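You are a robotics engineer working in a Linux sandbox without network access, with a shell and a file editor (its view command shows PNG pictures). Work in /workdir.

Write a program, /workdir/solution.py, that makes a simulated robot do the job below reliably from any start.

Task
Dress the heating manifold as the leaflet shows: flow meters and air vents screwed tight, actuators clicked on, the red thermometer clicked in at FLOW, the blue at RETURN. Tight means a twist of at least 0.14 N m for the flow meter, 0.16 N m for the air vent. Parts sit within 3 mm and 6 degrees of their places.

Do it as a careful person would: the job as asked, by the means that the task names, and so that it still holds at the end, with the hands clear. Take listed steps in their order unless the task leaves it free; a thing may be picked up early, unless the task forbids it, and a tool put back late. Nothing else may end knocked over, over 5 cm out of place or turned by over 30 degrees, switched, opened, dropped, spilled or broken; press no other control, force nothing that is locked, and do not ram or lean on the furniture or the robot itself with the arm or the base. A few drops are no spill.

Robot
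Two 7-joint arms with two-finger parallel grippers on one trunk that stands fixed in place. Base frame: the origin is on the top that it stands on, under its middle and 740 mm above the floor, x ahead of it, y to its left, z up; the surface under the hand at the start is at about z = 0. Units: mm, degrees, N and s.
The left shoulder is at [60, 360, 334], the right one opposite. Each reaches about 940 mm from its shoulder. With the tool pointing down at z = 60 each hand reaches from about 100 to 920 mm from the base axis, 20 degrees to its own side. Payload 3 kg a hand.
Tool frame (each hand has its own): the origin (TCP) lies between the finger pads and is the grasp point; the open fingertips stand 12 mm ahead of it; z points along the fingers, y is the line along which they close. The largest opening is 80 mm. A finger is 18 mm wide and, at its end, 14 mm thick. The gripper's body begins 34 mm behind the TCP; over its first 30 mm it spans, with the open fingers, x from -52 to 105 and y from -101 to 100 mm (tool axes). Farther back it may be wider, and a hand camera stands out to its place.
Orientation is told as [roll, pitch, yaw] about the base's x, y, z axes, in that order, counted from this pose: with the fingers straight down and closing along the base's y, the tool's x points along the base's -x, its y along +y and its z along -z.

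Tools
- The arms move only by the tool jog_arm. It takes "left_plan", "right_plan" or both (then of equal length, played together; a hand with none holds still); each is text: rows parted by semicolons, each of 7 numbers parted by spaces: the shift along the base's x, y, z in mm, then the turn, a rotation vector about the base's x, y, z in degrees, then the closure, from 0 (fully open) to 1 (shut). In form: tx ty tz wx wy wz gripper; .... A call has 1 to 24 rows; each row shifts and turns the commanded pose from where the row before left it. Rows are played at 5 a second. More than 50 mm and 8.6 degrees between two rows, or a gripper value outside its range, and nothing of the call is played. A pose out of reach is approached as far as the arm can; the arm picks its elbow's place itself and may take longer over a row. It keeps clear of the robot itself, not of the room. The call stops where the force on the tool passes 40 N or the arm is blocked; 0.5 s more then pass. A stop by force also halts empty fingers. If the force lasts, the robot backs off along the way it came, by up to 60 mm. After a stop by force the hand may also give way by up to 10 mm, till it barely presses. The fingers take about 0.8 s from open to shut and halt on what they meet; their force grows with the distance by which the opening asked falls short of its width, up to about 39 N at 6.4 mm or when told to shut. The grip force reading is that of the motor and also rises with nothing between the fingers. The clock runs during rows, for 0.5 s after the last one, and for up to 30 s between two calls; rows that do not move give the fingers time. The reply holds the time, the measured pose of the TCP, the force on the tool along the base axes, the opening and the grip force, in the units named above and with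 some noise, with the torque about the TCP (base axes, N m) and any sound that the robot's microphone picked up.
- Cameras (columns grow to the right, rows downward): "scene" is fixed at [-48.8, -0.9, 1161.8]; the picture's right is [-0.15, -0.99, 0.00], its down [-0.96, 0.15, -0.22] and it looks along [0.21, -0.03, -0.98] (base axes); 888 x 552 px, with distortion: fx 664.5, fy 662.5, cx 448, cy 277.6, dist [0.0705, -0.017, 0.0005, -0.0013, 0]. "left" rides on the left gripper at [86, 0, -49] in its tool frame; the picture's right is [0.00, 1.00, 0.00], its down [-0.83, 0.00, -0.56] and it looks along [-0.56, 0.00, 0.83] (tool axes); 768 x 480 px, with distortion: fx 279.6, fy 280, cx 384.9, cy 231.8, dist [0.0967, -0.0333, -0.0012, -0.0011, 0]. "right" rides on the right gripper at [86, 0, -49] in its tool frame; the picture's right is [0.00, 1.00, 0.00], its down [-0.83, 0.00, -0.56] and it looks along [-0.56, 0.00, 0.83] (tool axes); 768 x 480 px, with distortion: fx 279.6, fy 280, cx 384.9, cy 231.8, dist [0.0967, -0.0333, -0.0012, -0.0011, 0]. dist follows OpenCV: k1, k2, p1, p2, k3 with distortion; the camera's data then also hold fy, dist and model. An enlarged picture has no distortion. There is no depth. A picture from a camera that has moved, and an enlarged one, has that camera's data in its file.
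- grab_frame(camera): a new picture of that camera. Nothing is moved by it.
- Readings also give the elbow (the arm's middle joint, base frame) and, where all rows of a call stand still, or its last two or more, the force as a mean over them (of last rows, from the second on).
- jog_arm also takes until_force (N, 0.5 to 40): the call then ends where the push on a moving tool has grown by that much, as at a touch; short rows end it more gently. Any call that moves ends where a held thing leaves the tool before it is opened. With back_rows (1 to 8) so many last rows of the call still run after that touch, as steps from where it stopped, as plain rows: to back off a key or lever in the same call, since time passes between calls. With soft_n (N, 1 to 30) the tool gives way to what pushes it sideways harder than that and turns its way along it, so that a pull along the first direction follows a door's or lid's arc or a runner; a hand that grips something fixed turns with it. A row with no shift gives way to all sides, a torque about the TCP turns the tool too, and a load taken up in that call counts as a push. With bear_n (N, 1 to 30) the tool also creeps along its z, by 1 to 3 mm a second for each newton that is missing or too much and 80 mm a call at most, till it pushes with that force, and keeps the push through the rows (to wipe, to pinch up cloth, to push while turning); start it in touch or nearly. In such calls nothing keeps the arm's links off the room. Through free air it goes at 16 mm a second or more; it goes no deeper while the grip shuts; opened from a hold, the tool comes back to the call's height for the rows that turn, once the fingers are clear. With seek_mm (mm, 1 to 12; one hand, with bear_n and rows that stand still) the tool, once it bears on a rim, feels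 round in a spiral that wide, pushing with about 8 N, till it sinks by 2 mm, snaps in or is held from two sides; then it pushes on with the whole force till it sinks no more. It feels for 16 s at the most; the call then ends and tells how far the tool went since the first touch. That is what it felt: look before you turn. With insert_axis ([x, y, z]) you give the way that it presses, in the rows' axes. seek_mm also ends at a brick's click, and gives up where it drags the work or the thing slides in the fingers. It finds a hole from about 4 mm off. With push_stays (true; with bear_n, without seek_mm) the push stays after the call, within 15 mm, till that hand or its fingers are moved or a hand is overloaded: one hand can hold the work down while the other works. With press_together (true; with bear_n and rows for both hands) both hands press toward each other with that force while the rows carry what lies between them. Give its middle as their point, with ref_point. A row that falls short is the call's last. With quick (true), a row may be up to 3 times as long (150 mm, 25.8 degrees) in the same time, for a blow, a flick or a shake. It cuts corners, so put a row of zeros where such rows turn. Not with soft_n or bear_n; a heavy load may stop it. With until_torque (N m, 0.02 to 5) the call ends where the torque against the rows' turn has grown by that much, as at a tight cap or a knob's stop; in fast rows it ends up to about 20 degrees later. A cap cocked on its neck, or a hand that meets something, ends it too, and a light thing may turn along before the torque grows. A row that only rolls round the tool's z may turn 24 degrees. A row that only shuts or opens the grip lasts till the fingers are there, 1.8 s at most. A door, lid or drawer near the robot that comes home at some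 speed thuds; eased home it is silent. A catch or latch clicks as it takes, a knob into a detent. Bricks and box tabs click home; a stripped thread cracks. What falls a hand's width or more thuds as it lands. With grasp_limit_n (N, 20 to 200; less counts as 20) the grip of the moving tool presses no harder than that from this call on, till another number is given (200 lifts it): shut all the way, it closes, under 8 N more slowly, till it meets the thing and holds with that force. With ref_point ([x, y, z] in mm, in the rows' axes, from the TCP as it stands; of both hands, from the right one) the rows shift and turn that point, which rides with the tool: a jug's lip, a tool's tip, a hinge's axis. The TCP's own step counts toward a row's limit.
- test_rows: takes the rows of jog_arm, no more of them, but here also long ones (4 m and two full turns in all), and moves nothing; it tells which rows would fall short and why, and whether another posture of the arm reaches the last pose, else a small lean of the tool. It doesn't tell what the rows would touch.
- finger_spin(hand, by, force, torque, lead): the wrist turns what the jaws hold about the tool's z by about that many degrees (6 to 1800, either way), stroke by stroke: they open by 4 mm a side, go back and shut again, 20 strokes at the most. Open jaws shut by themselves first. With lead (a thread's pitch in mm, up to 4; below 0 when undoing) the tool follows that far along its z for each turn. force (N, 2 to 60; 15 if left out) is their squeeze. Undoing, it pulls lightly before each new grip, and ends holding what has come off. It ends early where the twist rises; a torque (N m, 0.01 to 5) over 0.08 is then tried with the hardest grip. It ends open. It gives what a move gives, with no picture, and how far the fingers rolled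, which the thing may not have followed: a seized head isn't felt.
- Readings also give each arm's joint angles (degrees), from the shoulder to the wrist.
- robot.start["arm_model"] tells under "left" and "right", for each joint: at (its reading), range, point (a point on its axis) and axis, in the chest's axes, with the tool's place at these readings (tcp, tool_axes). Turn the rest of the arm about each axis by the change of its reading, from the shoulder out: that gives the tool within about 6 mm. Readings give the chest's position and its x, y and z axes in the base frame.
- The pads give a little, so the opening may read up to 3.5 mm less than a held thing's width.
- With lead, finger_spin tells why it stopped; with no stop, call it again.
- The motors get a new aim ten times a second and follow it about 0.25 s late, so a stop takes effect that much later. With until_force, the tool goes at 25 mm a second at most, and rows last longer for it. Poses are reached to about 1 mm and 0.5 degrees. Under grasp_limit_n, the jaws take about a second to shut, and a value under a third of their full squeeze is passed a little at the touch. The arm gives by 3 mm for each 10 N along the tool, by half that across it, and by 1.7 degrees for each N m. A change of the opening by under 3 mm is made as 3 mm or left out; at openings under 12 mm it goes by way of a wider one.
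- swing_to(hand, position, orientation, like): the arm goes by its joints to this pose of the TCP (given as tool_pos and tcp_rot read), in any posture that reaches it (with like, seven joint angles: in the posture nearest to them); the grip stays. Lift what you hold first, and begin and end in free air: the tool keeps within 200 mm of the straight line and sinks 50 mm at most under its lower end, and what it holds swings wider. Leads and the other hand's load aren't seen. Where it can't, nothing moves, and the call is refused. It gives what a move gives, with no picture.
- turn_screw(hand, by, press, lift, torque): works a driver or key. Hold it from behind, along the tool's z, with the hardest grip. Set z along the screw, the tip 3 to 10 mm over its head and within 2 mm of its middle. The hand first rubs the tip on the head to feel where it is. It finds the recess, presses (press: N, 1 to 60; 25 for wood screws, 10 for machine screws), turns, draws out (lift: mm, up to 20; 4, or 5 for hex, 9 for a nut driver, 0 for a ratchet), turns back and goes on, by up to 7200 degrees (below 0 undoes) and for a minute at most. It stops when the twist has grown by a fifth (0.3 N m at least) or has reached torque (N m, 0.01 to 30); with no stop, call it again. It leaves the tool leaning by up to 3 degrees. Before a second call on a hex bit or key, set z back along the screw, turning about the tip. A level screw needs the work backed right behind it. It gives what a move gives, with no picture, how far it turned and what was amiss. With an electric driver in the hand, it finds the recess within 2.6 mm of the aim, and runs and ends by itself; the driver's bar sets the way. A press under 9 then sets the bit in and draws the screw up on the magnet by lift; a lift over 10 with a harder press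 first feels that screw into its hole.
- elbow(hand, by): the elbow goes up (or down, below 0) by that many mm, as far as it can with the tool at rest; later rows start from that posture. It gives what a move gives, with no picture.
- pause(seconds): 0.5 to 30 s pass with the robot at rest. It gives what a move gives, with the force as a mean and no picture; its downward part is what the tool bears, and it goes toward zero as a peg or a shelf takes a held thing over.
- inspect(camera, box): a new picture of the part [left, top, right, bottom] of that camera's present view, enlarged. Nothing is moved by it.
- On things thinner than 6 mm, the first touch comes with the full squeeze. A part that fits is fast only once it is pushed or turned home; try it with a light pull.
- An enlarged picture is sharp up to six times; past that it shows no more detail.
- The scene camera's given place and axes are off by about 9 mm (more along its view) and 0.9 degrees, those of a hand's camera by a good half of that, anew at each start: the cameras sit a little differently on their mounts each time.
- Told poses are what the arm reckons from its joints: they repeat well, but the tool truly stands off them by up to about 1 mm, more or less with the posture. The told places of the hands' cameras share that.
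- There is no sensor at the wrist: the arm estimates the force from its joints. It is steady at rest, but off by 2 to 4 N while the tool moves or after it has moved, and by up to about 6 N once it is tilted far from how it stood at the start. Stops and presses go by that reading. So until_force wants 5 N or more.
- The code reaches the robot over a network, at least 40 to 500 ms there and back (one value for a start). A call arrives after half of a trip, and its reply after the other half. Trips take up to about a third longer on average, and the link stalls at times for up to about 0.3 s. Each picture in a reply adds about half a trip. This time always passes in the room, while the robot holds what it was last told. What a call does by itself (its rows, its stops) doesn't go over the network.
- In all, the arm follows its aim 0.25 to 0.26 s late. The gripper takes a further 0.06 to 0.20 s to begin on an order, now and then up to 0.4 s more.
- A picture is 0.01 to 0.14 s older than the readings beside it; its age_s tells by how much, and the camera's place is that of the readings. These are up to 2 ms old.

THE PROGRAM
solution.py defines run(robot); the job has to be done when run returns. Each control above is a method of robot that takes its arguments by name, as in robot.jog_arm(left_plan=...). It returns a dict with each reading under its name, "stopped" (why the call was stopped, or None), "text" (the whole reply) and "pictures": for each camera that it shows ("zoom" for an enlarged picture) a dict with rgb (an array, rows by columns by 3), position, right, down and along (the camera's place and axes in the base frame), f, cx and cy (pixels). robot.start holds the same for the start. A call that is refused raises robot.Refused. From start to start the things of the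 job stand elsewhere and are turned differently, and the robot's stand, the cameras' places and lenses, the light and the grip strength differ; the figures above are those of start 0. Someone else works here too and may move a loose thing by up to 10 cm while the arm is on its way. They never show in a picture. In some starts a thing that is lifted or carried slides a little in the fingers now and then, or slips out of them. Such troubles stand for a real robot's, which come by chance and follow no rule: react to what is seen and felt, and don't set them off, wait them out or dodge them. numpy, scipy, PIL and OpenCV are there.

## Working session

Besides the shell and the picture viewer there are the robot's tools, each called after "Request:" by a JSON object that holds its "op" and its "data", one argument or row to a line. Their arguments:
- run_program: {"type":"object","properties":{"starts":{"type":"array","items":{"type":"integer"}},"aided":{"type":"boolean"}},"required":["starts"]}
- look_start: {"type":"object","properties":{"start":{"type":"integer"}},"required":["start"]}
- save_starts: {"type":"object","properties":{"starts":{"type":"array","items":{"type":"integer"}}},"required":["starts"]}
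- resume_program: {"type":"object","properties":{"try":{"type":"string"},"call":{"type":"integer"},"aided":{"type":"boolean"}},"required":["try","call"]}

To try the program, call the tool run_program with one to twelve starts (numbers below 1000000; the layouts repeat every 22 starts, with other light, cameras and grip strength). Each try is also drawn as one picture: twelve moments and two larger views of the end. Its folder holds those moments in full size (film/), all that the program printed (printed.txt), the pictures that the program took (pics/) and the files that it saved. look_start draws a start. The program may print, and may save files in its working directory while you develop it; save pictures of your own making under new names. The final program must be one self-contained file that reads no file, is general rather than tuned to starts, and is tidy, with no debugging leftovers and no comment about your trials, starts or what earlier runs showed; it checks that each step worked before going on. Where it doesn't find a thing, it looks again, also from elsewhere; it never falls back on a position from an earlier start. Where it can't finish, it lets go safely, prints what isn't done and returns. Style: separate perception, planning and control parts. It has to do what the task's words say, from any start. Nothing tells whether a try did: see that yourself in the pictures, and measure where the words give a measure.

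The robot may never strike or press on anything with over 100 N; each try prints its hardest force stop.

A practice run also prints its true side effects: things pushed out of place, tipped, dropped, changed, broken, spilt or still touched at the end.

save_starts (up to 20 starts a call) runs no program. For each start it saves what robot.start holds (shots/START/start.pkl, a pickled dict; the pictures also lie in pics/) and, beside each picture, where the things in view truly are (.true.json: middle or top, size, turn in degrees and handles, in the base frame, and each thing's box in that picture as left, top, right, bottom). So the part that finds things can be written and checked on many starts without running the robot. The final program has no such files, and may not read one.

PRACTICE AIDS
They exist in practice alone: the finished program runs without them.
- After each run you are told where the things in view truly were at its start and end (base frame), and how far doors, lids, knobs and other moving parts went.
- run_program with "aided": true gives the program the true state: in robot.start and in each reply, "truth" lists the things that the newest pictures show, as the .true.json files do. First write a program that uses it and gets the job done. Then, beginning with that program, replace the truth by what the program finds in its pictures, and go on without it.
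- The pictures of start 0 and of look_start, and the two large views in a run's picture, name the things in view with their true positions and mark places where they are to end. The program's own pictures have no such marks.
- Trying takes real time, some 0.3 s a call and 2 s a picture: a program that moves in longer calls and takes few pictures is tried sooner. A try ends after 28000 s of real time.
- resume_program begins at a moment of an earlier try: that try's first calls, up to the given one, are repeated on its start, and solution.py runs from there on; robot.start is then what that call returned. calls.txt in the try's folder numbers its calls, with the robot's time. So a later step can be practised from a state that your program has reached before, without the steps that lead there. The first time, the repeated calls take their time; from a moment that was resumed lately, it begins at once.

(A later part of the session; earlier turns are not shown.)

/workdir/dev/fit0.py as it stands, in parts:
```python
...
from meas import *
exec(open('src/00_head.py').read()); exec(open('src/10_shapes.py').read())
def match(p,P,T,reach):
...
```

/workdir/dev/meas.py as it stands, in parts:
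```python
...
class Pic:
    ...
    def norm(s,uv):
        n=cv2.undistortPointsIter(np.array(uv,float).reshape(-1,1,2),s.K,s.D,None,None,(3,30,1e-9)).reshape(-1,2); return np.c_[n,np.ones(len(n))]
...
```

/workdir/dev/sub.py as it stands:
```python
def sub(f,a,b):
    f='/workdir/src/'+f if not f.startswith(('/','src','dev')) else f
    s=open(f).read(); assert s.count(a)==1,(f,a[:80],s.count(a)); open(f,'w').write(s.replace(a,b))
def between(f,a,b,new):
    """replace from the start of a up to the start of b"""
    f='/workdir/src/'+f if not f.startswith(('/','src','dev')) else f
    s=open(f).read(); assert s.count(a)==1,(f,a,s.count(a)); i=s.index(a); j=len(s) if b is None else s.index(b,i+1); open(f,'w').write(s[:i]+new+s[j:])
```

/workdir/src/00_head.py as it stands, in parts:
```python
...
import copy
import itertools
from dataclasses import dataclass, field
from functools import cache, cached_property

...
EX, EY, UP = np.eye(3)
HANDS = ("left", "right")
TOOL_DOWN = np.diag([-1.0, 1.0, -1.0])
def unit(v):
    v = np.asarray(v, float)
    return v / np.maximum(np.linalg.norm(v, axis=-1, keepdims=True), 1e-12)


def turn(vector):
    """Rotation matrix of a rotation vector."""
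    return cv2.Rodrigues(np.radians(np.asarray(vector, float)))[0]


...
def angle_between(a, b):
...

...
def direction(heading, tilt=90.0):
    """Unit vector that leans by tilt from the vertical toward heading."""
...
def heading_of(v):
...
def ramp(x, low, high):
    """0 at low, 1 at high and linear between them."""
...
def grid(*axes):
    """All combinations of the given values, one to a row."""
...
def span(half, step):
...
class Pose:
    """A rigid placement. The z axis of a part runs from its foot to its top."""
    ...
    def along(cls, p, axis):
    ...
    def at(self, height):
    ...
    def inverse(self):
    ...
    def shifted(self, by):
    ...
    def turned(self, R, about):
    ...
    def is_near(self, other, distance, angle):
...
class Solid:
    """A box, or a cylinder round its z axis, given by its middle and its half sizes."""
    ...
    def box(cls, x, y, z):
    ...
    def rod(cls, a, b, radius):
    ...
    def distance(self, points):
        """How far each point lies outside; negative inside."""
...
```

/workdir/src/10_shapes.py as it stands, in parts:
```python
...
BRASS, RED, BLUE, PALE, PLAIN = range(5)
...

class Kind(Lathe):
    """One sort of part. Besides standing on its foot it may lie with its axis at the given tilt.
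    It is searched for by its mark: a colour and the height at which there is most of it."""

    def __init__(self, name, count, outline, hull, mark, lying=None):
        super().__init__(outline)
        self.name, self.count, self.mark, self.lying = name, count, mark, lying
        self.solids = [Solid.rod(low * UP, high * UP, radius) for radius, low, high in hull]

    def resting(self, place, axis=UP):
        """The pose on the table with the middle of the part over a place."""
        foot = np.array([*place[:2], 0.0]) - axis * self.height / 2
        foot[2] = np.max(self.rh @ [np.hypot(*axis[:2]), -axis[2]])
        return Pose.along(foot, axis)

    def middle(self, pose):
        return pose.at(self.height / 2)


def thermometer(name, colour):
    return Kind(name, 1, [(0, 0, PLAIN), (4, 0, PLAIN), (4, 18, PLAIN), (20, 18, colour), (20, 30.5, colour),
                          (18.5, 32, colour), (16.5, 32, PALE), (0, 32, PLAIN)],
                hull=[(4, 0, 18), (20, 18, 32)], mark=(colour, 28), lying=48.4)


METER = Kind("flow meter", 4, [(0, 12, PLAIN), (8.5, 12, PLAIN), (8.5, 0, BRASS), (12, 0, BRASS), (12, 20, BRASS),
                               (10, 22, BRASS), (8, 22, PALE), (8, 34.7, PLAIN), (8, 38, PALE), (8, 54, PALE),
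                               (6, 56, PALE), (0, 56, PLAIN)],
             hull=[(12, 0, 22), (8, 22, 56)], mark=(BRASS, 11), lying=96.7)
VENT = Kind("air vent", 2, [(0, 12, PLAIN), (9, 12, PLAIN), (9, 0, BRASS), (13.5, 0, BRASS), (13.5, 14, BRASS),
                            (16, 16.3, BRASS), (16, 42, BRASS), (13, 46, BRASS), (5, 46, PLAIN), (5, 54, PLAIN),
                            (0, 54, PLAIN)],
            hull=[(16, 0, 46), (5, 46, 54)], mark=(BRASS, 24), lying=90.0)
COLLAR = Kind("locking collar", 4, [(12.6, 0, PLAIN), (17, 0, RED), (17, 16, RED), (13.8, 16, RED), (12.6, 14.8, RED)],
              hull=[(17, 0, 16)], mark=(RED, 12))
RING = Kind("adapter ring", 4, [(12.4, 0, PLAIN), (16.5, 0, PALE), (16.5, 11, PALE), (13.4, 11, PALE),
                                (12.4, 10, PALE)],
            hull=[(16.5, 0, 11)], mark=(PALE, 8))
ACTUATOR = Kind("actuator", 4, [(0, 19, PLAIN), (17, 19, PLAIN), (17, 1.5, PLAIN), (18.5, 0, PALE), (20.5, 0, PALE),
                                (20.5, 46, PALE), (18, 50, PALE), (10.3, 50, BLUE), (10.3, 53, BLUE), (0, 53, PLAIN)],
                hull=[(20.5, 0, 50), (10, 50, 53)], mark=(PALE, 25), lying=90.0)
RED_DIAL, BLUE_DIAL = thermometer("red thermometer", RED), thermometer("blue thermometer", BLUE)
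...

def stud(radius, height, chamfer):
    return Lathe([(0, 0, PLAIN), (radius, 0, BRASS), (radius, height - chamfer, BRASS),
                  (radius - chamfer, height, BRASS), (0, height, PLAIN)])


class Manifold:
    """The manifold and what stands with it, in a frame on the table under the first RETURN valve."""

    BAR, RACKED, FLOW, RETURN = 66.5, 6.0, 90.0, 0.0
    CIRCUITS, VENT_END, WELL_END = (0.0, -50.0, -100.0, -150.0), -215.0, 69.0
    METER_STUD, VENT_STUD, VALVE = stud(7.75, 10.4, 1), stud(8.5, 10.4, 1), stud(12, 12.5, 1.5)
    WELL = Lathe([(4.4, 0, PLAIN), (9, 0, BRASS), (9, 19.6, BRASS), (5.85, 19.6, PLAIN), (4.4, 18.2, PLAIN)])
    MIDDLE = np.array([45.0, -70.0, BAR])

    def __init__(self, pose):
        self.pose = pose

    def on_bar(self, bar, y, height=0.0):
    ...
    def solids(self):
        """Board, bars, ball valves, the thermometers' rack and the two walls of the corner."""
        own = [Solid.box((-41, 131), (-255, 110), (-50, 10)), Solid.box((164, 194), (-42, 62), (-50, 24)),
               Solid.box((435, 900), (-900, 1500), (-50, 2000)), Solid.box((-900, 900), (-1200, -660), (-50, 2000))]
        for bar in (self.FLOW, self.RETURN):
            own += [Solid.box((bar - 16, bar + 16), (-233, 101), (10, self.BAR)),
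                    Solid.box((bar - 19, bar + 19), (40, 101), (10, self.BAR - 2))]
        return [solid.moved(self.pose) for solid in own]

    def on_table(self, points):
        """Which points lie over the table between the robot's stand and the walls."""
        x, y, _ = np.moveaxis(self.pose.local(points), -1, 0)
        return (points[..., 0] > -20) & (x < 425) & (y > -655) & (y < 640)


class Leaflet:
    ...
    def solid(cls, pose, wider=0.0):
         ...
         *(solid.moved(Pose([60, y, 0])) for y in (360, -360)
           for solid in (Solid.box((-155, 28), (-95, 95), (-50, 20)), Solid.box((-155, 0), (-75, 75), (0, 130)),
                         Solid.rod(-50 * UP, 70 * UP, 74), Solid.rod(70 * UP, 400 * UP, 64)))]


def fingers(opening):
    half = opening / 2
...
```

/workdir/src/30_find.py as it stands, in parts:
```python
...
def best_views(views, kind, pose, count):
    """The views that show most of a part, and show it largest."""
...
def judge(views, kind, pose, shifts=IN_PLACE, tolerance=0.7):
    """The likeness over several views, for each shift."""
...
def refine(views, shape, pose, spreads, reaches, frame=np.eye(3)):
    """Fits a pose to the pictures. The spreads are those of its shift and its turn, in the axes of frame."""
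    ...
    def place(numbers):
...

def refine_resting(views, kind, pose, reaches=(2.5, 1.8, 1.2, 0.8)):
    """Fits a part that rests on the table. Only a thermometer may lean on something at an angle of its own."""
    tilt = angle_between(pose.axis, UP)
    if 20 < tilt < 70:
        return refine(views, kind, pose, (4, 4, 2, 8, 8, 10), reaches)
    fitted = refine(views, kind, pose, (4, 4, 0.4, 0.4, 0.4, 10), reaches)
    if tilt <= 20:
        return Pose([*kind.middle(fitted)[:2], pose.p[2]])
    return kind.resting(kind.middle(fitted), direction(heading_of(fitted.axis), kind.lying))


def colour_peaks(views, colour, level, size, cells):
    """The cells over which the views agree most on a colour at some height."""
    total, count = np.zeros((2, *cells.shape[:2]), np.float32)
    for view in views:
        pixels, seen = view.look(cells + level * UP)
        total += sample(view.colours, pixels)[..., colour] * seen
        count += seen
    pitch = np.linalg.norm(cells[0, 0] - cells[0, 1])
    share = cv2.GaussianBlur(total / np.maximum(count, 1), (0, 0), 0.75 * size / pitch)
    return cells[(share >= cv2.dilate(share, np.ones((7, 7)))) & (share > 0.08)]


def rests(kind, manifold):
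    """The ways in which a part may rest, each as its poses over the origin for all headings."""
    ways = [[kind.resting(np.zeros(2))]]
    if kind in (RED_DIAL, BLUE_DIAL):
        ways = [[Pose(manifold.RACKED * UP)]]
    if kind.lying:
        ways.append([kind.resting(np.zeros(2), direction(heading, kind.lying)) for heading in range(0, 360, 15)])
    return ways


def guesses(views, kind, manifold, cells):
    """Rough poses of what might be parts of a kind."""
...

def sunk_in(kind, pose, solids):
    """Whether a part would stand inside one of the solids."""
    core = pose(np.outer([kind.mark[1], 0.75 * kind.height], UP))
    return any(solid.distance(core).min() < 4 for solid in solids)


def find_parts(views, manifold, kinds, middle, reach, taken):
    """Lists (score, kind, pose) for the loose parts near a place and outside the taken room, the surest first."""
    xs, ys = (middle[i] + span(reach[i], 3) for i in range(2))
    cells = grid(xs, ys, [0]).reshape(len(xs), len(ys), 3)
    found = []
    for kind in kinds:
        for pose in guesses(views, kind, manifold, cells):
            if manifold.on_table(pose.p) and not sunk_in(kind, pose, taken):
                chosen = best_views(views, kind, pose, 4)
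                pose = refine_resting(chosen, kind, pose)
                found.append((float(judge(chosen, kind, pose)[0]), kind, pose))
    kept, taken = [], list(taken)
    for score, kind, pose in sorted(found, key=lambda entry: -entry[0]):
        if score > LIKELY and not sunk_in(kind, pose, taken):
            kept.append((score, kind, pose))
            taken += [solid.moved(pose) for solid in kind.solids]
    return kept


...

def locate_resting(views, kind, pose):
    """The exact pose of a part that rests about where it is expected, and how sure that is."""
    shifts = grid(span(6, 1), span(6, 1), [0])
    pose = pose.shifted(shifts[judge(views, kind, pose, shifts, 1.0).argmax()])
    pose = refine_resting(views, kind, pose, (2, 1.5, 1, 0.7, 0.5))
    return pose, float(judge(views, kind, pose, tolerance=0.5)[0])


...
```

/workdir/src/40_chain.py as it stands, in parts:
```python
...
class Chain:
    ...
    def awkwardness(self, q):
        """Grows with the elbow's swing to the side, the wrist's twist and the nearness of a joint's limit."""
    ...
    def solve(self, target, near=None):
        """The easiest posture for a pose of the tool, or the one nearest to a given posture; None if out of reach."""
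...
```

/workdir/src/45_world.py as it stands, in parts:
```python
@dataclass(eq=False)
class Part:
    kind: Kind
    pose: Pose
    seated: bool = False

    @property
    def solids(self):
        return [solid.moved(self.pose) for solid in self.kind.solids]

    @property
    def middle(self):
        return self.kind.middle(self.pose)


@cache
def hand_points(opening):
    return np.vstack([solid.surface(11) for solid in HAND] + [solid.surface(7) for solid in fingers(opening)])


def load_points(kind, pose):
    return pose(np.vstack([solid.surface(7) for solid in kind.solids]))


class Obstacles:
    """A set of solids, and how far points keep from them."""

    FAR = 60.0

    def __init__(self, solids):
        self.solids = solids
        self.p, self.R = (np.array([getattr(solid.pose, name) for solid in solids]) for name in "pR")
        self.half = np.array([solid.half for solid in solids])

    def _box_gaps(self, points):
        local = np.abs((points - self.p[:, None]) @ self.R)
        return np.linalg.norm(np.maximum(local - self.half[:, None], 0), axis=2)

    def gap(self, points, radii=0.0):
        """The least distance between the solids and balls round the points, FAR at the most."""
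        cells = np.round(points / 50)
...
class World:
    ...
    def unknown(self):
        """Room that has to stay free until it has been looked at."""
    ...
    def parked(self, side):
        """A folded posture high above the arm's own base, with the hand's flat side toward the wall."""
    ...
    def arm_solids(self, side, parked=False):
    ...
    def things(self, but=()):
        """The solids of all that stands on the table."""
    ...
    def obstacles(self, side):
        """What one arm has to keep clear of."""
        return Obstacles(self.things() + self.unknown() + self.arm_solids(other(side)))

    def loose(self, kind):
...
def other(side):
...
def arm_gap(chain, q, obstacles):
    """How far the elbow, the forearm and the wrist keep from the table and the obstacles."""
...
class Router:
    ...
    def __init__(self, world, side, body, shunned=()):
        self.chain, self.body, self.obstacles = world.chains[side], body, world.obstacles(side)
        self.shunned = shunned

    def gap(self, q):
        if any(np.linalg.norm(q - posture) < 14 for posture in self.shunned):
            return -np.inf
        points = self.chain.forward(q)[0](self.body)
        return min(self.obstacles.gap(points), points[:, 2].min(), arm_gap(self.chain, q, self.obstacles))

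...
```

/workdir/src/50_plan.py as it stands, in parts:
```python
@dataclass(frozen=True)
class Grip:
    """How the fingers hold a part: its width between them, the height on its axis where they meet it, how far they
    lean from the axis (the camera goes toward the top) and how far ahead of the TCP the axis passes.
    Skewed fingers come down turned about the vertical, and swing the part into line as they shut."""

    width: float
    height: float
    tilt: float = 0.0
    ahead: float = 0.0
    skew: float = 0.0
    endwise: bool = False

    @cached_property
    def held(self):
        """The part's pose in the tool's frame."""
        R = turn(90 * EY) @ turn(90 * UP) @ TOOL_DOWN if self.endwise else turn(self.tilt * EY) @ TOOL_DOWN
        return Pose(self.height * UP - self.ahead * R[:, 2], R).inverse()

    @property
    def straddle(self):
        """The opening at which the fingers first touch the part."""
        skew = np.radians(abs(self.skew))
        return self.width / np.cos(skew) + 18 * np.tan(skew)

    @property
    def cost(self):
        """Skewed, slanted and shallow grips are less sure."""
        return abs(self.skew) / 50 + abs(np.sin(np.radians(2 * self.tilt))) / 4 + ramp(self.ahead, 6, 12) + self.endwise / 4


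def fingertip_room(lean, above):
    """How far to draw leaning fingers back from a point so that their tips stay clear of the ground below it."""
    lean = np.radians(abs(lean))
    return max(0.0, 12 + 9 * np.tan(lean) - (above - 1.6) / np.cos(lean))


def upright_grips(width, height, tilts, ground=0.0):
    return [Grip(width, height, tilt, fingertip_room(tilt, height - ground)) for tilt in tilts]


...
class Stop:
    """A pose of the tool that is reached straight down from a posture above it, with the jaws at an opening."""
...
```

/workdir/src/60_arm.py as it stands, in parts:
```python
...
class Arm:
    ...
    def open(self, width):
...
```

View /workdir/v/m.png

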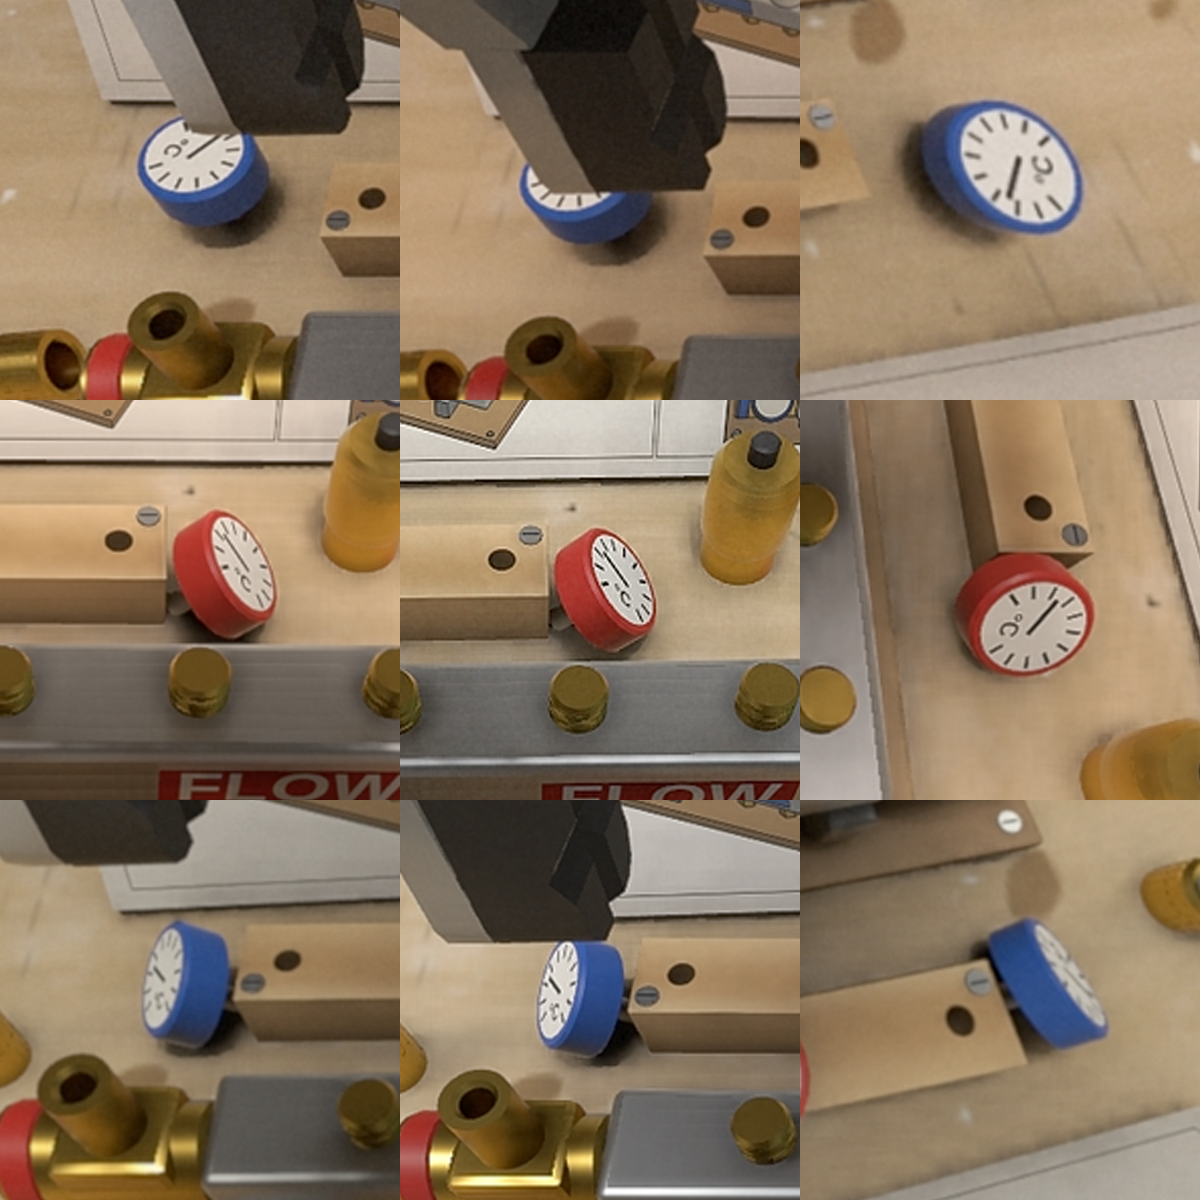

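```bash
cd /workdir; cp -r src /tmp/src_v1; python3 - <<'E'
import sys; sys.path.insert(0,'dev')
from sub import *
sub('00_head.py','from dataclasses import dataclass, field','from dataclasses import dataclass, replace')
sub('00_head.py','import itertools\n','import itertools\nimport re\n')
# ---- kinds
between('10_shapes.py','class Kind(Lathe):','def stud(','''class Kind(Lathe):
    """One sort of part. Besides standing on its foot it may rest with its axis at the given tilts, the likeliest first.
    It is searched for by its mark: a colour and the height at which there is most of it."""

    def __init__(self, name, count, outline, hull, mark, tilts):
        super().__init__(outline)
        self.name, self.count, self.mark, self.tilts = name, count, mark, tilts
        self.solids = [Solid.rod(low * UP, high * UP, radius) for radius, low, high in hull]

    def resting(self, place, heading=0.0, tilt=0.0):
        """The pose with the middle of the part over a place, and its lowest point at the level of that place."""
        axis = direction(heading, tilt)
        foot = np.array(place, float) - axis * self.height / 2
        foot[2] = place[2] + np.max(self.rh @ [np.hypot(*axis[:2]), -axis[2]])
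        return Pose.along(foot, axis)

    def settled(self, tilt):
        """The tilt at which the part comes to rest when it is let go at a tilt."""
        return min((0.0, *self.tilts), key=lambda rest: abs(rest - tilt))

    def middle(self, pose):
        return pose.at(self.height / 2)


def thermometer(name, colour):
    return Kind(name, 1, [(0, 0, PLAIN), (4, 0, PLAIN), (4, 18, colour), (20, 18, colour), (20, 30.5, colour),
                          (18.5, 32, colour), (16.5, 32, PALE), (0, 32, PLAIN)],
                hull=[(4, 0, 18), (20, 18, 32)], mark=(colour, 28), tilts=(48.4, 90.0, 180.0))


METER = Kind("flow meter", 4, [(0, 12, PLAIN), (8.5, 12, PLAIN), (8.5, 0, BRASS), (12, 0, BRASS), (12, 20, BRASS),
                               (10, 22, BRASS), (8, 22, PALE), (8, 34.7, PLAIN), (8, 38, PALE), (8, 54, PALE),
                               (6, 56, PALE), (0, 56, PLAIN)],
             hull=[(12, 0, 22), (8, 22, 56)], mark=(BRASS, 11), tilts=(96.7,))
VENT = Kind("air vent", 2, [(0, 12, PLAIN), (9, 12, PLAIN), (9, 0, BRASS), (13.5, 0, BRASS), (13.5, 14, BRASS),
                            (16, 16.3, BRASS), (16, 42, BRASS), (13, 46, BRASS), (5, 46, PLAIN), (5, 54, PLAIN),
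                            (0, 54, PLAIN)],
            hull=[(16, 0, 46), (5, 46, 54)], mark=(BRASS, 24), tilts=(90.0,))
COLLAR = Kind("locking collar", 4, [(12.6, 0, PLAIN), (17, 0, RED), (17, 16, RED), (13.8, 16, RED), (12.6, 14.8, RED)],
              hull=[(17, 0, 16)], mark=(RED, 12), tilts=(90.0,))
RING = Kind("adapter ring", 4, [(12.4, 0, PLAIN), (16.5, 0, PALE), (16.5, 11, PALE), (13.4, 11, PALE),
                                (12.4, 10, PALE)],
            hull=[(16.5, 0, 11)], mark=(PALE, 8), tilts=(90.0,))
ACTUATOR = Kind("actuator", 4, [(0, 19, PLAIN), (17, 19, PLAIN), (17, 1.5, PLAIN), (18.5, 0, PALE), (20.5, 0, PALE),
                                (20.5, 46, PALE), (18, 50, PALE), (10.3, 50, BLUE), (10.3, 53, BLUE), (0, 53, PLAIN)],
                hull=[(20.5, 0, 50), (10, 50, 53)], mark=(PALE, 25), tilts=(90.0, 180.0))
DIALS = RED_DIAL, BLUE_DIAL = thermometer("red thermometer", RED), thermometer("blue thermometer", BLUE)
KINDS = (METER, VENT, COLLAR, RED_DIAL, BLUE_DIAL, RING, ACTUATOR)


''')
sub('10_shapes.py','''    BAR, RACKED, FLOW, RETURN = 66.5, 6.0, 90.0, 0.0
''','''    BAR, FLOW, RETURN = 66.5, 90.0, 0.0
    BOARD, RACK = Solid.box((-41, 131), (-255, 110), (-50, 10)), Solid.box((164, 194), (-42, 62), (-50, 24))
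''')
sub('10_shapes.py','''        own = [Solid.box((-41, 131), (-255, 110), (-50, 10)), Solid.box((164, 194), (-42, 62), (-50, 24)),
               Solid.box((435, 900)''','''        own = [self.BOARD, self.RACK,
               Solid.box((435, 900)''')
sub('10_shapes.py','''    def on_table(self, points):''','''    def ground(self, point):
        """The place under a point where a part would rest: on the board, in a hole of the rack or on the table."""
        local = self.pose.local([[*point[:2], 0]])
        level = 10.0 if self.BOARD.distance(local)[0] < 0 else 6.0 if self.RACK.distance(local)[0] < 0 else 0.0
        return np.array([*point[:2], level])

    def on_table(self, points):''')
sub('10_shapes.py','''           for solid in (Solid.box((-155, 28), (-95, 95), (-50, 20)), Solid.box((-155, 0), (-75, 75), (0, 130)),
                         Solid.rod(-50 * UP, 70 * UP, 74), Solid.rod(70 * UP, 400 * UP, 64)))]
''','''           for solid in (Solid.box((-155, 28), (-95, 95), (-50, 20)), Solid.box((-155, 0), (-75, 75), (0, 130)),
                         Solid.rod(-50 * UP, 70 * UP, 74), Solid.rod(70 * UP, 400 * UP, 64)))]
# The room round the arms' bases into which the robot does not let a hand go.
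KEEP_OUT = [Solid.rod([60, y, -50], [60, y, 440], 102) for y in (360, -360)]
''')
# ---- finding
between('30_find.py','def refine_resting(','def colour_peaks(','''def refine_resting(views, kind, pose, manifold, reaches=(2.5, 1.8, 1.2, 0.8)):
    """Fits a part that rests on the ground. Only a thermometer may lean on something at an angle of its own."""
    tilt = kind.settled(angle_between(pose.axis, UP))
    if 20 < tilt < 70:
        return refine(views, kind, pose, (4, 4, 2, 8, 8, 10), reaches)
    fitted = refine(views, kind, pose, (4, 4, 0.4, 0.4, 0.4, 10), reaches)
    return kind.resting(manifold.ground(kind.middle(fitted)), heading_of(fitted.axis), tilt)


''')
between('30_find.py','def rests(kind, manifold):','def sunk_in(','''def guesses(views, kind, tilt, manifold, cells):
    """Rough poses of what might be parts of a kind that rest at a tilt."""
    colour, height = kind.mark
    shifts = grid(*[span(max(8, 0.7 * kind.radius), 2)] * 2, [0])
    poses = [kind.resting(np.zeros(3), heading, tilt) for heading in range(0, 360 if tilt % 180 else 1, 15)]
    for peak in colour_peaks(views, colour, poses[0].at(height)[2], kind.radius, cells):
        placed = [pose.shifted(manifold.ground(peak) - pose.at(height) * [1, 1, 0]) for pose in poses]
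        chosen = best_views(views, kind, placed[0], 2)
        if judge(chosen, kind, placed[0], shifts, 2.0).max() < 0.15:
            continue
        scores = np.array([judge(chosen, kind, pose, shifts, 1.5) for pose in placed])
        best = scores.max(1)
        for i in np.argsort(best)[::-1]:
            if best[i] > max(0.3, 0.8 * best.max()) and best[i] >= max(best[i - 1], best[(i + 1) % len(best)]):
                yield placed[i].shifted(shifts[scores[i].argmax()])


''')
sub('30_find.py','''    for kind in kinds:
        for pose in guesses(views, kind, manifold, cells):
            if manifold.on_table(pose.p) and not sunk_in(kind, pose, taken):
                chosen = best_views(views, kind, pose, 4)
                pose = refine_resting(chosen, kind, pose)
''','''    for kind, tilt in ((kind, tilt) for kind in kinds for tilt in (0.0, *kind.tilts)):
        for pose in guesses(views, kind, tilt, manifold, cells):
            if manifold.on_table(pose.p) and not sunk_in(kind, pose, taken):
                chosen = best_views(views, kind, pose, 4)
                pose = refine_resting(chosen, kind, pose, manifold)
''')
sub('30_find.py','def locate_resting(views, kind, pose):','def locate_resting(views, kind, pose, manifold):')
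sub('30_find.py','pose = refine_resting(views, kind, pose, (2, 1.5, 1, 0.7, 0.5))','pose = refine_resting(views, kind, pose, manifold, (2, 1.5, 1, 0.7, 0.5))')
# ---- world
sub('45_world.py','''        return Obstacles(self.things() + self.unknown() + self.arm_solids(other(side)))
''','''        return self.things() + self.unknown() + self.arm_solids(other(side))
''')
sub('45_world.py','''        self.chain, self.body, self.obstacles = world.chains[side], body, world.obstacles(side)
        self.shunned = shunned
''','''        self.chain, self.body, self.shunned = world.chains[side], body, shunned
        self.for_arm, self.for_hand = Obstacles(world.obstacles(side)), Obstacles(world.obstacles(side) + KEEP_OUT)
''')
sub('45_world.py','min(self.obstacles.gap(points), points[:, 2].min(), arm_gap(self.chain, q, self.obstacles))','min(self.for_hand.gap(points), points[:, 2].min(), arm_gap(self.chain, q, self.for_arm))')
# ---- plan
between('50_plan.py','@dataclass(frozen=True)\nclass Grip:','@dataclass(eq=False)\nclass Seat:','''@dataclass(frozen=True)
class Grip:
    """Fingers across a part: its width between them, the height on its axis where they meet it, how far they lean
    from the axis (the camera goes toward the top) and how far ahead of the TCP the axis passes.
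    On a lying part they may come down skewed about the vertical, to swing it into line as they shut, or rolled
    about its axis. On the table the part is let go with its axis at the tilt of release."""

    width: float
    height: float
    tilt: float = 0.0
    ahead: float = 0.0
    release: float = 0.0
    skew: float = 0.0
    roll: float = 0.0

    @cached_property
    def held(self):
        """The part's pose in the tool's frame."""
        R = turn(self.tilt * EY) @ TOOL_DOWN
        return Pose(self.height * UP - self.ahead * R[:, 2], R).inverse()

    @property
    def straddle(self):
        """The opening at which the fingers first touch the part."""
        skew = np.radians(abs(self.skew))
        return self.width / np.cos(skew) + 18 * np.tan(skew)

    @property
    def cost(self):
        """Skewed, slanted and shallow grips are less sure."""
        slant = abs(np.sin(np.radians(2 * self.tilt))) / 4
        return (abs(self.skew) + abs(self.roll)) / 50 + slant + ramp(self.ahead, 6, 12)

    def taking(self, kind, pose, pitch=10):
        """The poses of the tool in which it may take a part."""
        if abs(pose.axis[2]) > 0.95:
            spins = () if self.skew or self.roll else range(0, 360, pitch)
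        else:
            side = unit(np.cross(pose.axis, UP))
            pose = Pose(pose.p, np.column_stack([np.cross(side, pose.axis), side, pose.axis]))
            spins = (self.roll, self.roll + 180)
        tools = [pose * Pose(np.zeros(3), turn(spin * UP)) * self.held.inverse() for spin in spins]
        return [tool.turned(turn(self.skew * UP), tool.p) for tool in tools]

    def leaving(self, kind, taken, spot, heading):
        """The part's pose as it is let go at a spot, and the poses of the tool that have it there."""
        goal = kind.resting(spot, heading, self.release)
        return goal, replace(self, skew=0.0, roll=0.0).taking(kind, goal, 20)


@dataclass(frozen=True)
class Pinch:
    """Fingers that close along a part that lies at a tilt, from one opening down to a width, with the TCP ahead of
    the part's middle and above it. A leaning thermometer rises onto its rim between them."""

    width: float
    straddle: float
    along: float
    above: float
    release: float
    cost = 0.8

    def taking(self, kind, pose):
        if abs(angle_between(pose.axis, UP) - self.release) > 15:
            return []
        heading = heading_of(pose.axis)
        tcp = kind.middle(pose) + self.along * direction(heading) + self.above * UP
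        return [Pose(tcp, turn((heading + side + skew) * UP) @ turn(lean * EY) @ TOOL_DOWN)
                for side, skew, lean in grid([90, -90], [0, 12, -12], span(24, 6))]

    def leaving(self, kind, taken, spot, heading):
        goal = kind.resting(spot, heading, self.release)
        return goal, [tool for tool in self.taking(kind, goal) if np.allclose(
            turn(-heading * UP) @ tool.R, turn(-heading_of(taken[0].axis) * UP) @ taken[1].R, atol=0.01)]


def fingertip_room(lean, above, roll=0.0, width=0.0):
    """How far to draw leaning fingers back from a point so that their tips stay clear of the ground below it."""
    lean, roll = np.radians(np.abs([lean, roll]))
    return max(0.0, 12 + 9 * np.tan(lean) + (width / 2 + 18) * np.tan(roll) - (above - 1.6) / np.cos(lean) / np.cos(roll))


def upright_grips(width, height, ground=0.0):
    return [Grip(width, height, tilt, fingertip_room(tilt, height - ground)) for tilt in (0, 15, -15, 25, -25, 35, 45)]


def lying_grips(kind, width, height, tilts, release, lying=None, skews=(0,), rolls=(0,)):
    """Grips on a part that rests at a tilt, its usual one unless another is given."""
    rests = [kind.tilts[0] if lying is None else lying, release]
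    above = [kind.resting(np.zeros(3), 0, rest).at(height)[2] for rest in rests]
    return [Grip(width, height, tilt, max(fingertip_room(rests[0] - abs(tilt), above[0], roll, width),
                                          fingertip_room(rests[1] - abs(tilt), above[1])), release, skew, roll)
            for skew, roll, tilt in grid(skews, rolls, tilts) if not (skew and roll)]


def cross_grips(kind, width, height, skews, rolls):
    """Grips with which a lying part is moved as it lies."""
    return lying_grips(kind, width, height, (90, -90, 70, -70, 110, -110), kind.tilts[0],
                       skews=(0, *skews, *-np.array(skews)), rolls=(0, *rolls, *-np.array(rolls)))


# Grips with which a part can be fitted, put on its foot elsewhere, and laid down elsewhere; the best come first.
FITTING = {METER: [Grip(16, 44)], VENT: [Grip(32, 37)], COLLAR: [Grip(34, 20)], RING: [Grip(33, 14)],
           ACTUATOR: [Grip(41, 38)], **{kind: upright_grips(40, 28, 18.4) + [Grip(40, 25, 60, 3)] for kind in DIALS}}
STANDING = {METER: upright_grips(16, 44) + lying_grips(METER, 16, 42, (72, 77, 67), 0),
            VENT: upright_grips(32, 35) + lying_grips(VENT, 32, 34, (63, 55, 70), 0, rolls=(0, 15, -15)),
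            ACTUATOR: upright_grips(41, 36) + lying_grips(ACTUATOR, 41, 35, (63, 55, 70), 0, rolls=(0, 15, -15)),
            COLLAR: upright_grips(34, 12) + lying_grips(COLLAR, 34, 8, (75, 65), 32, rolls=(0, 15, -15)),
            RING: upright_grips(33, 9.5) + lying_grips(RING, 33, 5.5, (75, 65), 32, rolls=(0, 15, -15)),
            RED_DIAL: [], BLUE_DIAL: []}
SHIFTING = {METER: [*cross_grips(METER, 16, 36, (20, 40, 55), ()), *cross_grips(METER, 16, 46, (20, 40), ()),
                    *cross_grips(METER, 24, 11, (20, 40), (12,)), Pinch(54, 58, 0, 4, 96.7), Pinch(54, 58, 0, 9, 96.7)],
            VENT: [*cross_grips(VENT, 32, 28, (20, 40), (12, 24)), Pinch(54, 56, 0, 2, 90), Pinch(54, 56, 0, 9, 90)],
            ACTUATOR: [*cross_grips(ACTUATOR, 41, 26, (20, 35), (12, 24)), Pinch(34, 56, 0, -6, 90),
                       *lying_grips(ACTUATOR, 41, 16, (143, 150), 95, lying=180)],
            COLLAR: [*cross_grips(COLLAR, 34, 8, (), (15,)), Pinch(16, 22, 0, 5, 90), Pinch(16, 22, 0, 18, 90)],
            RING: [*cross_grips(RING, 33, 5.5, (), (15,)), Pinch(11, 18, 0, 5, 90), Pinch(11, 18, 0, 18, 90)],
            **{kind: [*lying_grips(kind, 40, 25, (48, -48, 30, -30, 70, -70), 48.4), Pinch(14, 70, 22, 24.5, 48.4),
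                      *lying_grips(kind, 40, 25, (155,), 100, lying=180), Pinch(14, 24, 9, 18, 90)] for kind in DIALS}}


''')
between('50_plan.py','@dataclass\nclass Move:',None,'''@dataclass
class Move:
    """One part is taken up and brought to a goal, where it is let go: its seat, or a better place on the table."""

    side: str
    part: Part
    grip: Grip | Pinch
    pick: Stop
    goal: Pose
    put: Stop
    seat: Seat = None

    @property
    def held(self):
        return self.put.tool.inverse() * self.goal

    @property
    def strain(self):
        """How hard the part is to take."""
        return self.pick.cost + self.grip.cost

    @property
    def cost(self):
        return self.strain + self.put.cost


class Reach:
    """The stops that one arm has among some solids, with the other arm parked."""

    RISE = 65.0

    def __init__(self, world, side, solids):
        self.side, self.chain, self.barred = side, world.chains[side], world.barred[side]
        solids = solids + world.arm_solids(other(side), parked=True)
        self.for_arm, self.for_hand = Obstacles(solids), Obstacles(solids + KEEP_OUT)

    def _room(self, tool, width, rise):
        """The gap that the hand keeps beside things on its way down, and the play of its jaws; None if it touches."""
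        if tool.axis[2] > -0.25 or any(tool.is_near(barred, 15, 12) for barred in self.barred):
            return None
        best = None
        for play in (5, 8, 14):
            points = tool(hand_points(round(width + play)))
            if width + play > 80 or points[:, 2].min() < 1 or self.for_hand.gap(points) < 1:
                break
            room = self.for_hand.gap(np.vstack([points + up * UP for up in (6, rise / 2, rise)]))
            if room > play / 3:
                best = room, play
        return best

    def _stop(self, tool, opening, rise, cost):
        low = self.chain.solve(tool)
        high = None if low is None else self.chain.solve(tool.shifted(rise * UP), low)
        if high is None or np.abs(high - low).max() > 35:
            return None
        gap = min(arm_gap(self.chain, q, self.for_arm) for q in (low, high))
        awkward = max(self.chain.awkwardness(q) for q in (low, high))
        if gap < 8 or awkward > 3:
            return None
        return Stop(tool, rise, high, opening, cost + awkward + ramp(gap, 30, 8) / 2 + abs(low[6] + 45) / 600)

    def stop(self, tools, width, rise=RISE):
        """The easiest stop at one of some poses of the tool, round something of a width; None if there is none."""
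        free = [(ramp(room[0], 14, 2) + 4 / room[1] - 0.3, width + room[1], tool)
                for tool in tools if (room := self._room(tool, width, rise))]
        best = None
        for cost, opening, tool in sorted(free, key=lambda entry: entry[0]):
            if best and best.cost < cost + 0.15:
                break
            stop = self._stop(tool, opening, rise, cost)
            if stop and (best is None or stop.cost < best.cost):
                best = stop
        return best

    def free_spots(self, near):
        """Places on the table with room round them, those near a point and in easy reach first."""
        spots = grid(np.arange(180, 620, 50), np.arange(-550, 551, 50), [0])
        room = np.min([solid.distance(spots + 12 * UP) for solid in self.for_hand.solids], 0)
        reach = np.linalg.norm((spots - self.chain.shoulder)[:, :2], axis=1)
        cost = np.linalg.norm(spots - near, axis=1) / 400 + np.abs(reach - 440) / 150 + 2 * ramp(room, 130, 55)
        order = np.argsort(cost)
        return [tuple(spot) for spot in spots[order][room[order] > 55]]


class Planner:
    """Chooses the next move toward filling a seat: fit a part, else stand one up, else shift one into the open.
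    If the seat's turn has not come yet, the seats before it count as filled by then."""

    def __init__(self, world, seat, before=()):
        self.world, self.seat = world, seat
        coming = [solid for earlier in before for solid in Part(earlier.kind, earlier.pose).solids]
        gone = [part for kind in {earlier.kind for earlier in before} - {seat.kind} for part in world.loose(kind)]
        self.now = cache(lambda side, part: Reach(world, side, world.things([part])))
        self.then = cache(lambda side, part: Reach(world, side, world.things([part, *gone]) + coming))
        self.seating, self.handy = cache(self.seating), cache(self.handy)

    def seating(self, side, part, grip):
        """The stop at which an arm has a part over the seat."""
        seat = self.seat
        tools = grip.taking(seat.kind, seat.pose.shifted(seat.drop * UP), 4)
        return self.then(side, part).stop(tools, grip.width, seat.mouth - seat.drop + 48)

    def fits(self, part, pose):
        """Ways to fit a part from a pose; more slanted grips are tried only while none is easy."""
        moves = []
        for grip in FITTING[part.kind]:
            for side in HANDS:
                pick = self.then(side, part).stop(grip.taking(part.kind, pose), grip.straddle)
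                if pick and (put := self.seating(side, part, grip)):
                    moves.append(Move(side, part, grip, pick, self.seat.pose.shifted(self.seat.drop * UP), put, self.seat))
            if any(move.cost < 1.2 for move in moves):
                break
        return moves

    def picks(self, grips, part, pose, reach):
        """The easiest ways to take a part up with one of some grips, a few for each arm."""
        ways = []
        for side in HANDS:
            found = []
            for grip in sorted(grips, key=lambda grip: grip.cost):
                if sum(strain < grip.cost + 0.2 for strain, *_ in found) >= 3:
                    break
                if pick := reach(side, part).stop(grip.taking(part.kind, pose), grip.straddle):
                    found.append((pick.cost + grip.cost, side, grip, pick))
            ways += sorted(found, key=lambda entry: entry[0])[:3]
        return sorted(ways, key=lambda entry: entry[0])

    def handy(self, part, spot, heading, tilt):
        """Whether a part that rests at a spot is easy to fit from there, or to stand up for fitting."""
        pose = part.kind.resting(spot, heading, tilt)
        if any(move.pick.cost < 1 and move.put.cost < 1.8 for move in self.fits(part, pose)):
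            return True
        return tilt > 0 and any(pick.cost < 1 for *_, pick in self.picks(STANDING[part.kind], part, pose, self.then))

    def _relocations(self, grips, part, pose):
        """Ways to bring a part to a handy spot with the easiest of some grips that will do."""
        kind = part.kind
        for _, side, grip, pick in self.picks(grips, part, pose, self.now):
            reach, moves, tilt = self.now(side, part), [], kind.settled(grip.release)
            headings = range(0, 360, 45) if grip.release else (0,)
            for spot, heading in itertools.product(reach.free_spots(pose.p)[:20 if tilt else 50], headings):
                goal, tools = grip.leaving(kind, (pose, pick.tool), spot, heading)
                put = reach.stop(tools, grip.straddle)
                if put and put.cost < 1.6 and self.handy(part, spot, heading if tilt else 0, tilt):
                    moves.append(Move(side, part, grip, pick, goal, put))
                    if put.cost < 0.7 or len(moves) == 5:
                        break
            if moves:
                return moves
        return []

    def stands(self, part, pose):
        return self._relocations(STANDING[part.kind], part, pose)

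    def shifts(self, part, pose):
        return self._relocations(SHIFTING[part.kind], part, pose)

    def next_move(self, parts, fitting=True):
        """The easiest move for one of the parts. One that has to be followed by others counts as harder."""
        if not any(self.seating(side, parts[0], grip) for grip in FITTING[self.seat.kind] for side in HANDS):
            return None
        found = []
        for more, ways in ((0, self.fits), (2, self.stands), (4, self.shifts))[not fitting:]:
            if any(extra + move.strain < more + 0.5 for extra, move in found):
                break
            found += [(more, move) for part in parts for move in ways(part, part.pose)]
        return min(found, key=lambda entry: entry[0] + entry[1].cost)[1] if found else None

    def within_reach(self, part):
        """Whether there will be any way to take a part when the seat's turn has come."""
        grips = FITTING[part.kind] + STANDING[part.kind] + SHIFTING[part.kind]
        return any((pick := self.then(side, part).stop(grip.taking(part.kind, part.pose), grip.straddle))
                   and pick.cost + grip.cost < 1.6 for grip in grips for side in HANDS)


''')
E
python3 -c "exec(open('dev/off.py').read()); print({k.name:(len(STANDING[k]),len(SHIFTING[k]),round(max(getattr(g,'ahead',0) for g in STANDING[k]+SHIFTING[k]),1)) for k in KINDS}); print(SHIFTING[RED_DIAL][-2],SHIFTING[ACTUATOR][-2:],STANDING[RING][-6:])"
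```

```text
{'flow meter': (10, 116, np.float64(9.9)), 'air vent': (16, 56, np.float64(13.6)), 'locking collar': (13, 20, np.float64(8.0)), 'red thermometer': (0, 9, np.float64(10.2)), 'blue thermometer': (0, 9, np.float64(10.2)), 'adapter ring': (13, 20, np.float64(9.8)), 'actuator': (16, 57, np.float64(10.4))}
Grip(width=40, height=25, tilt=np.float64(155.0), ahead=np.float64(10.238528160997532), release=100, skew=np.float64(0.0), roll=np.float64(0.0)) [Grip(width=41, height=16, tilt=np.float64(143.0), ahead=0.0, release=95, skew=np.float64(0.0), roll=np.float64(0.0)), Grip(width=41, height=16, tilt=np.float64(150.0), ahead=0.0, release=95, skew=np.float64(0.0), roll=np.float64(0.0))] [Grip(width=33, height=5.5, tilt=np.float64(75.0), ahead=np.float64(4.247325561362672), release=32, skew=np.float64(0.0), roll=np.float64(0.0)), Grip(width=33, height=5.5, tilt=np.float64(65.0), ahead=np.float64(3.7653231941932255), release=32, skew=np.float64(0.0), roll=np.float64(0.0)), Grip(width=33, height=5.5, tilt=np.float64(75.0), ahead=np.float64(7.686018001858923), release=32, skew=np.float64(0.0), roll=np.float64(15.0)), Grip(width=33, height=5.5, tilt=np.float64(65.0), ahead=np.float64(8.420732987633237), release=32, skew=np.float64(0.0), roll=np.float64(15.0)), Grip(width=33, height=5.5, tilt=np.float64(75.0), ahead=np.float64(7.686018001858923), release=32, skew=np.float64(0.0), roll=np.float64(-15.0)), Grip(width=33, height=5.5, tilt=np.float64(65.0), ahead=np.float64(8.420732987633237), release=32, skew=np.float64(0.0), roll=np.float64(-15.0))]
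```

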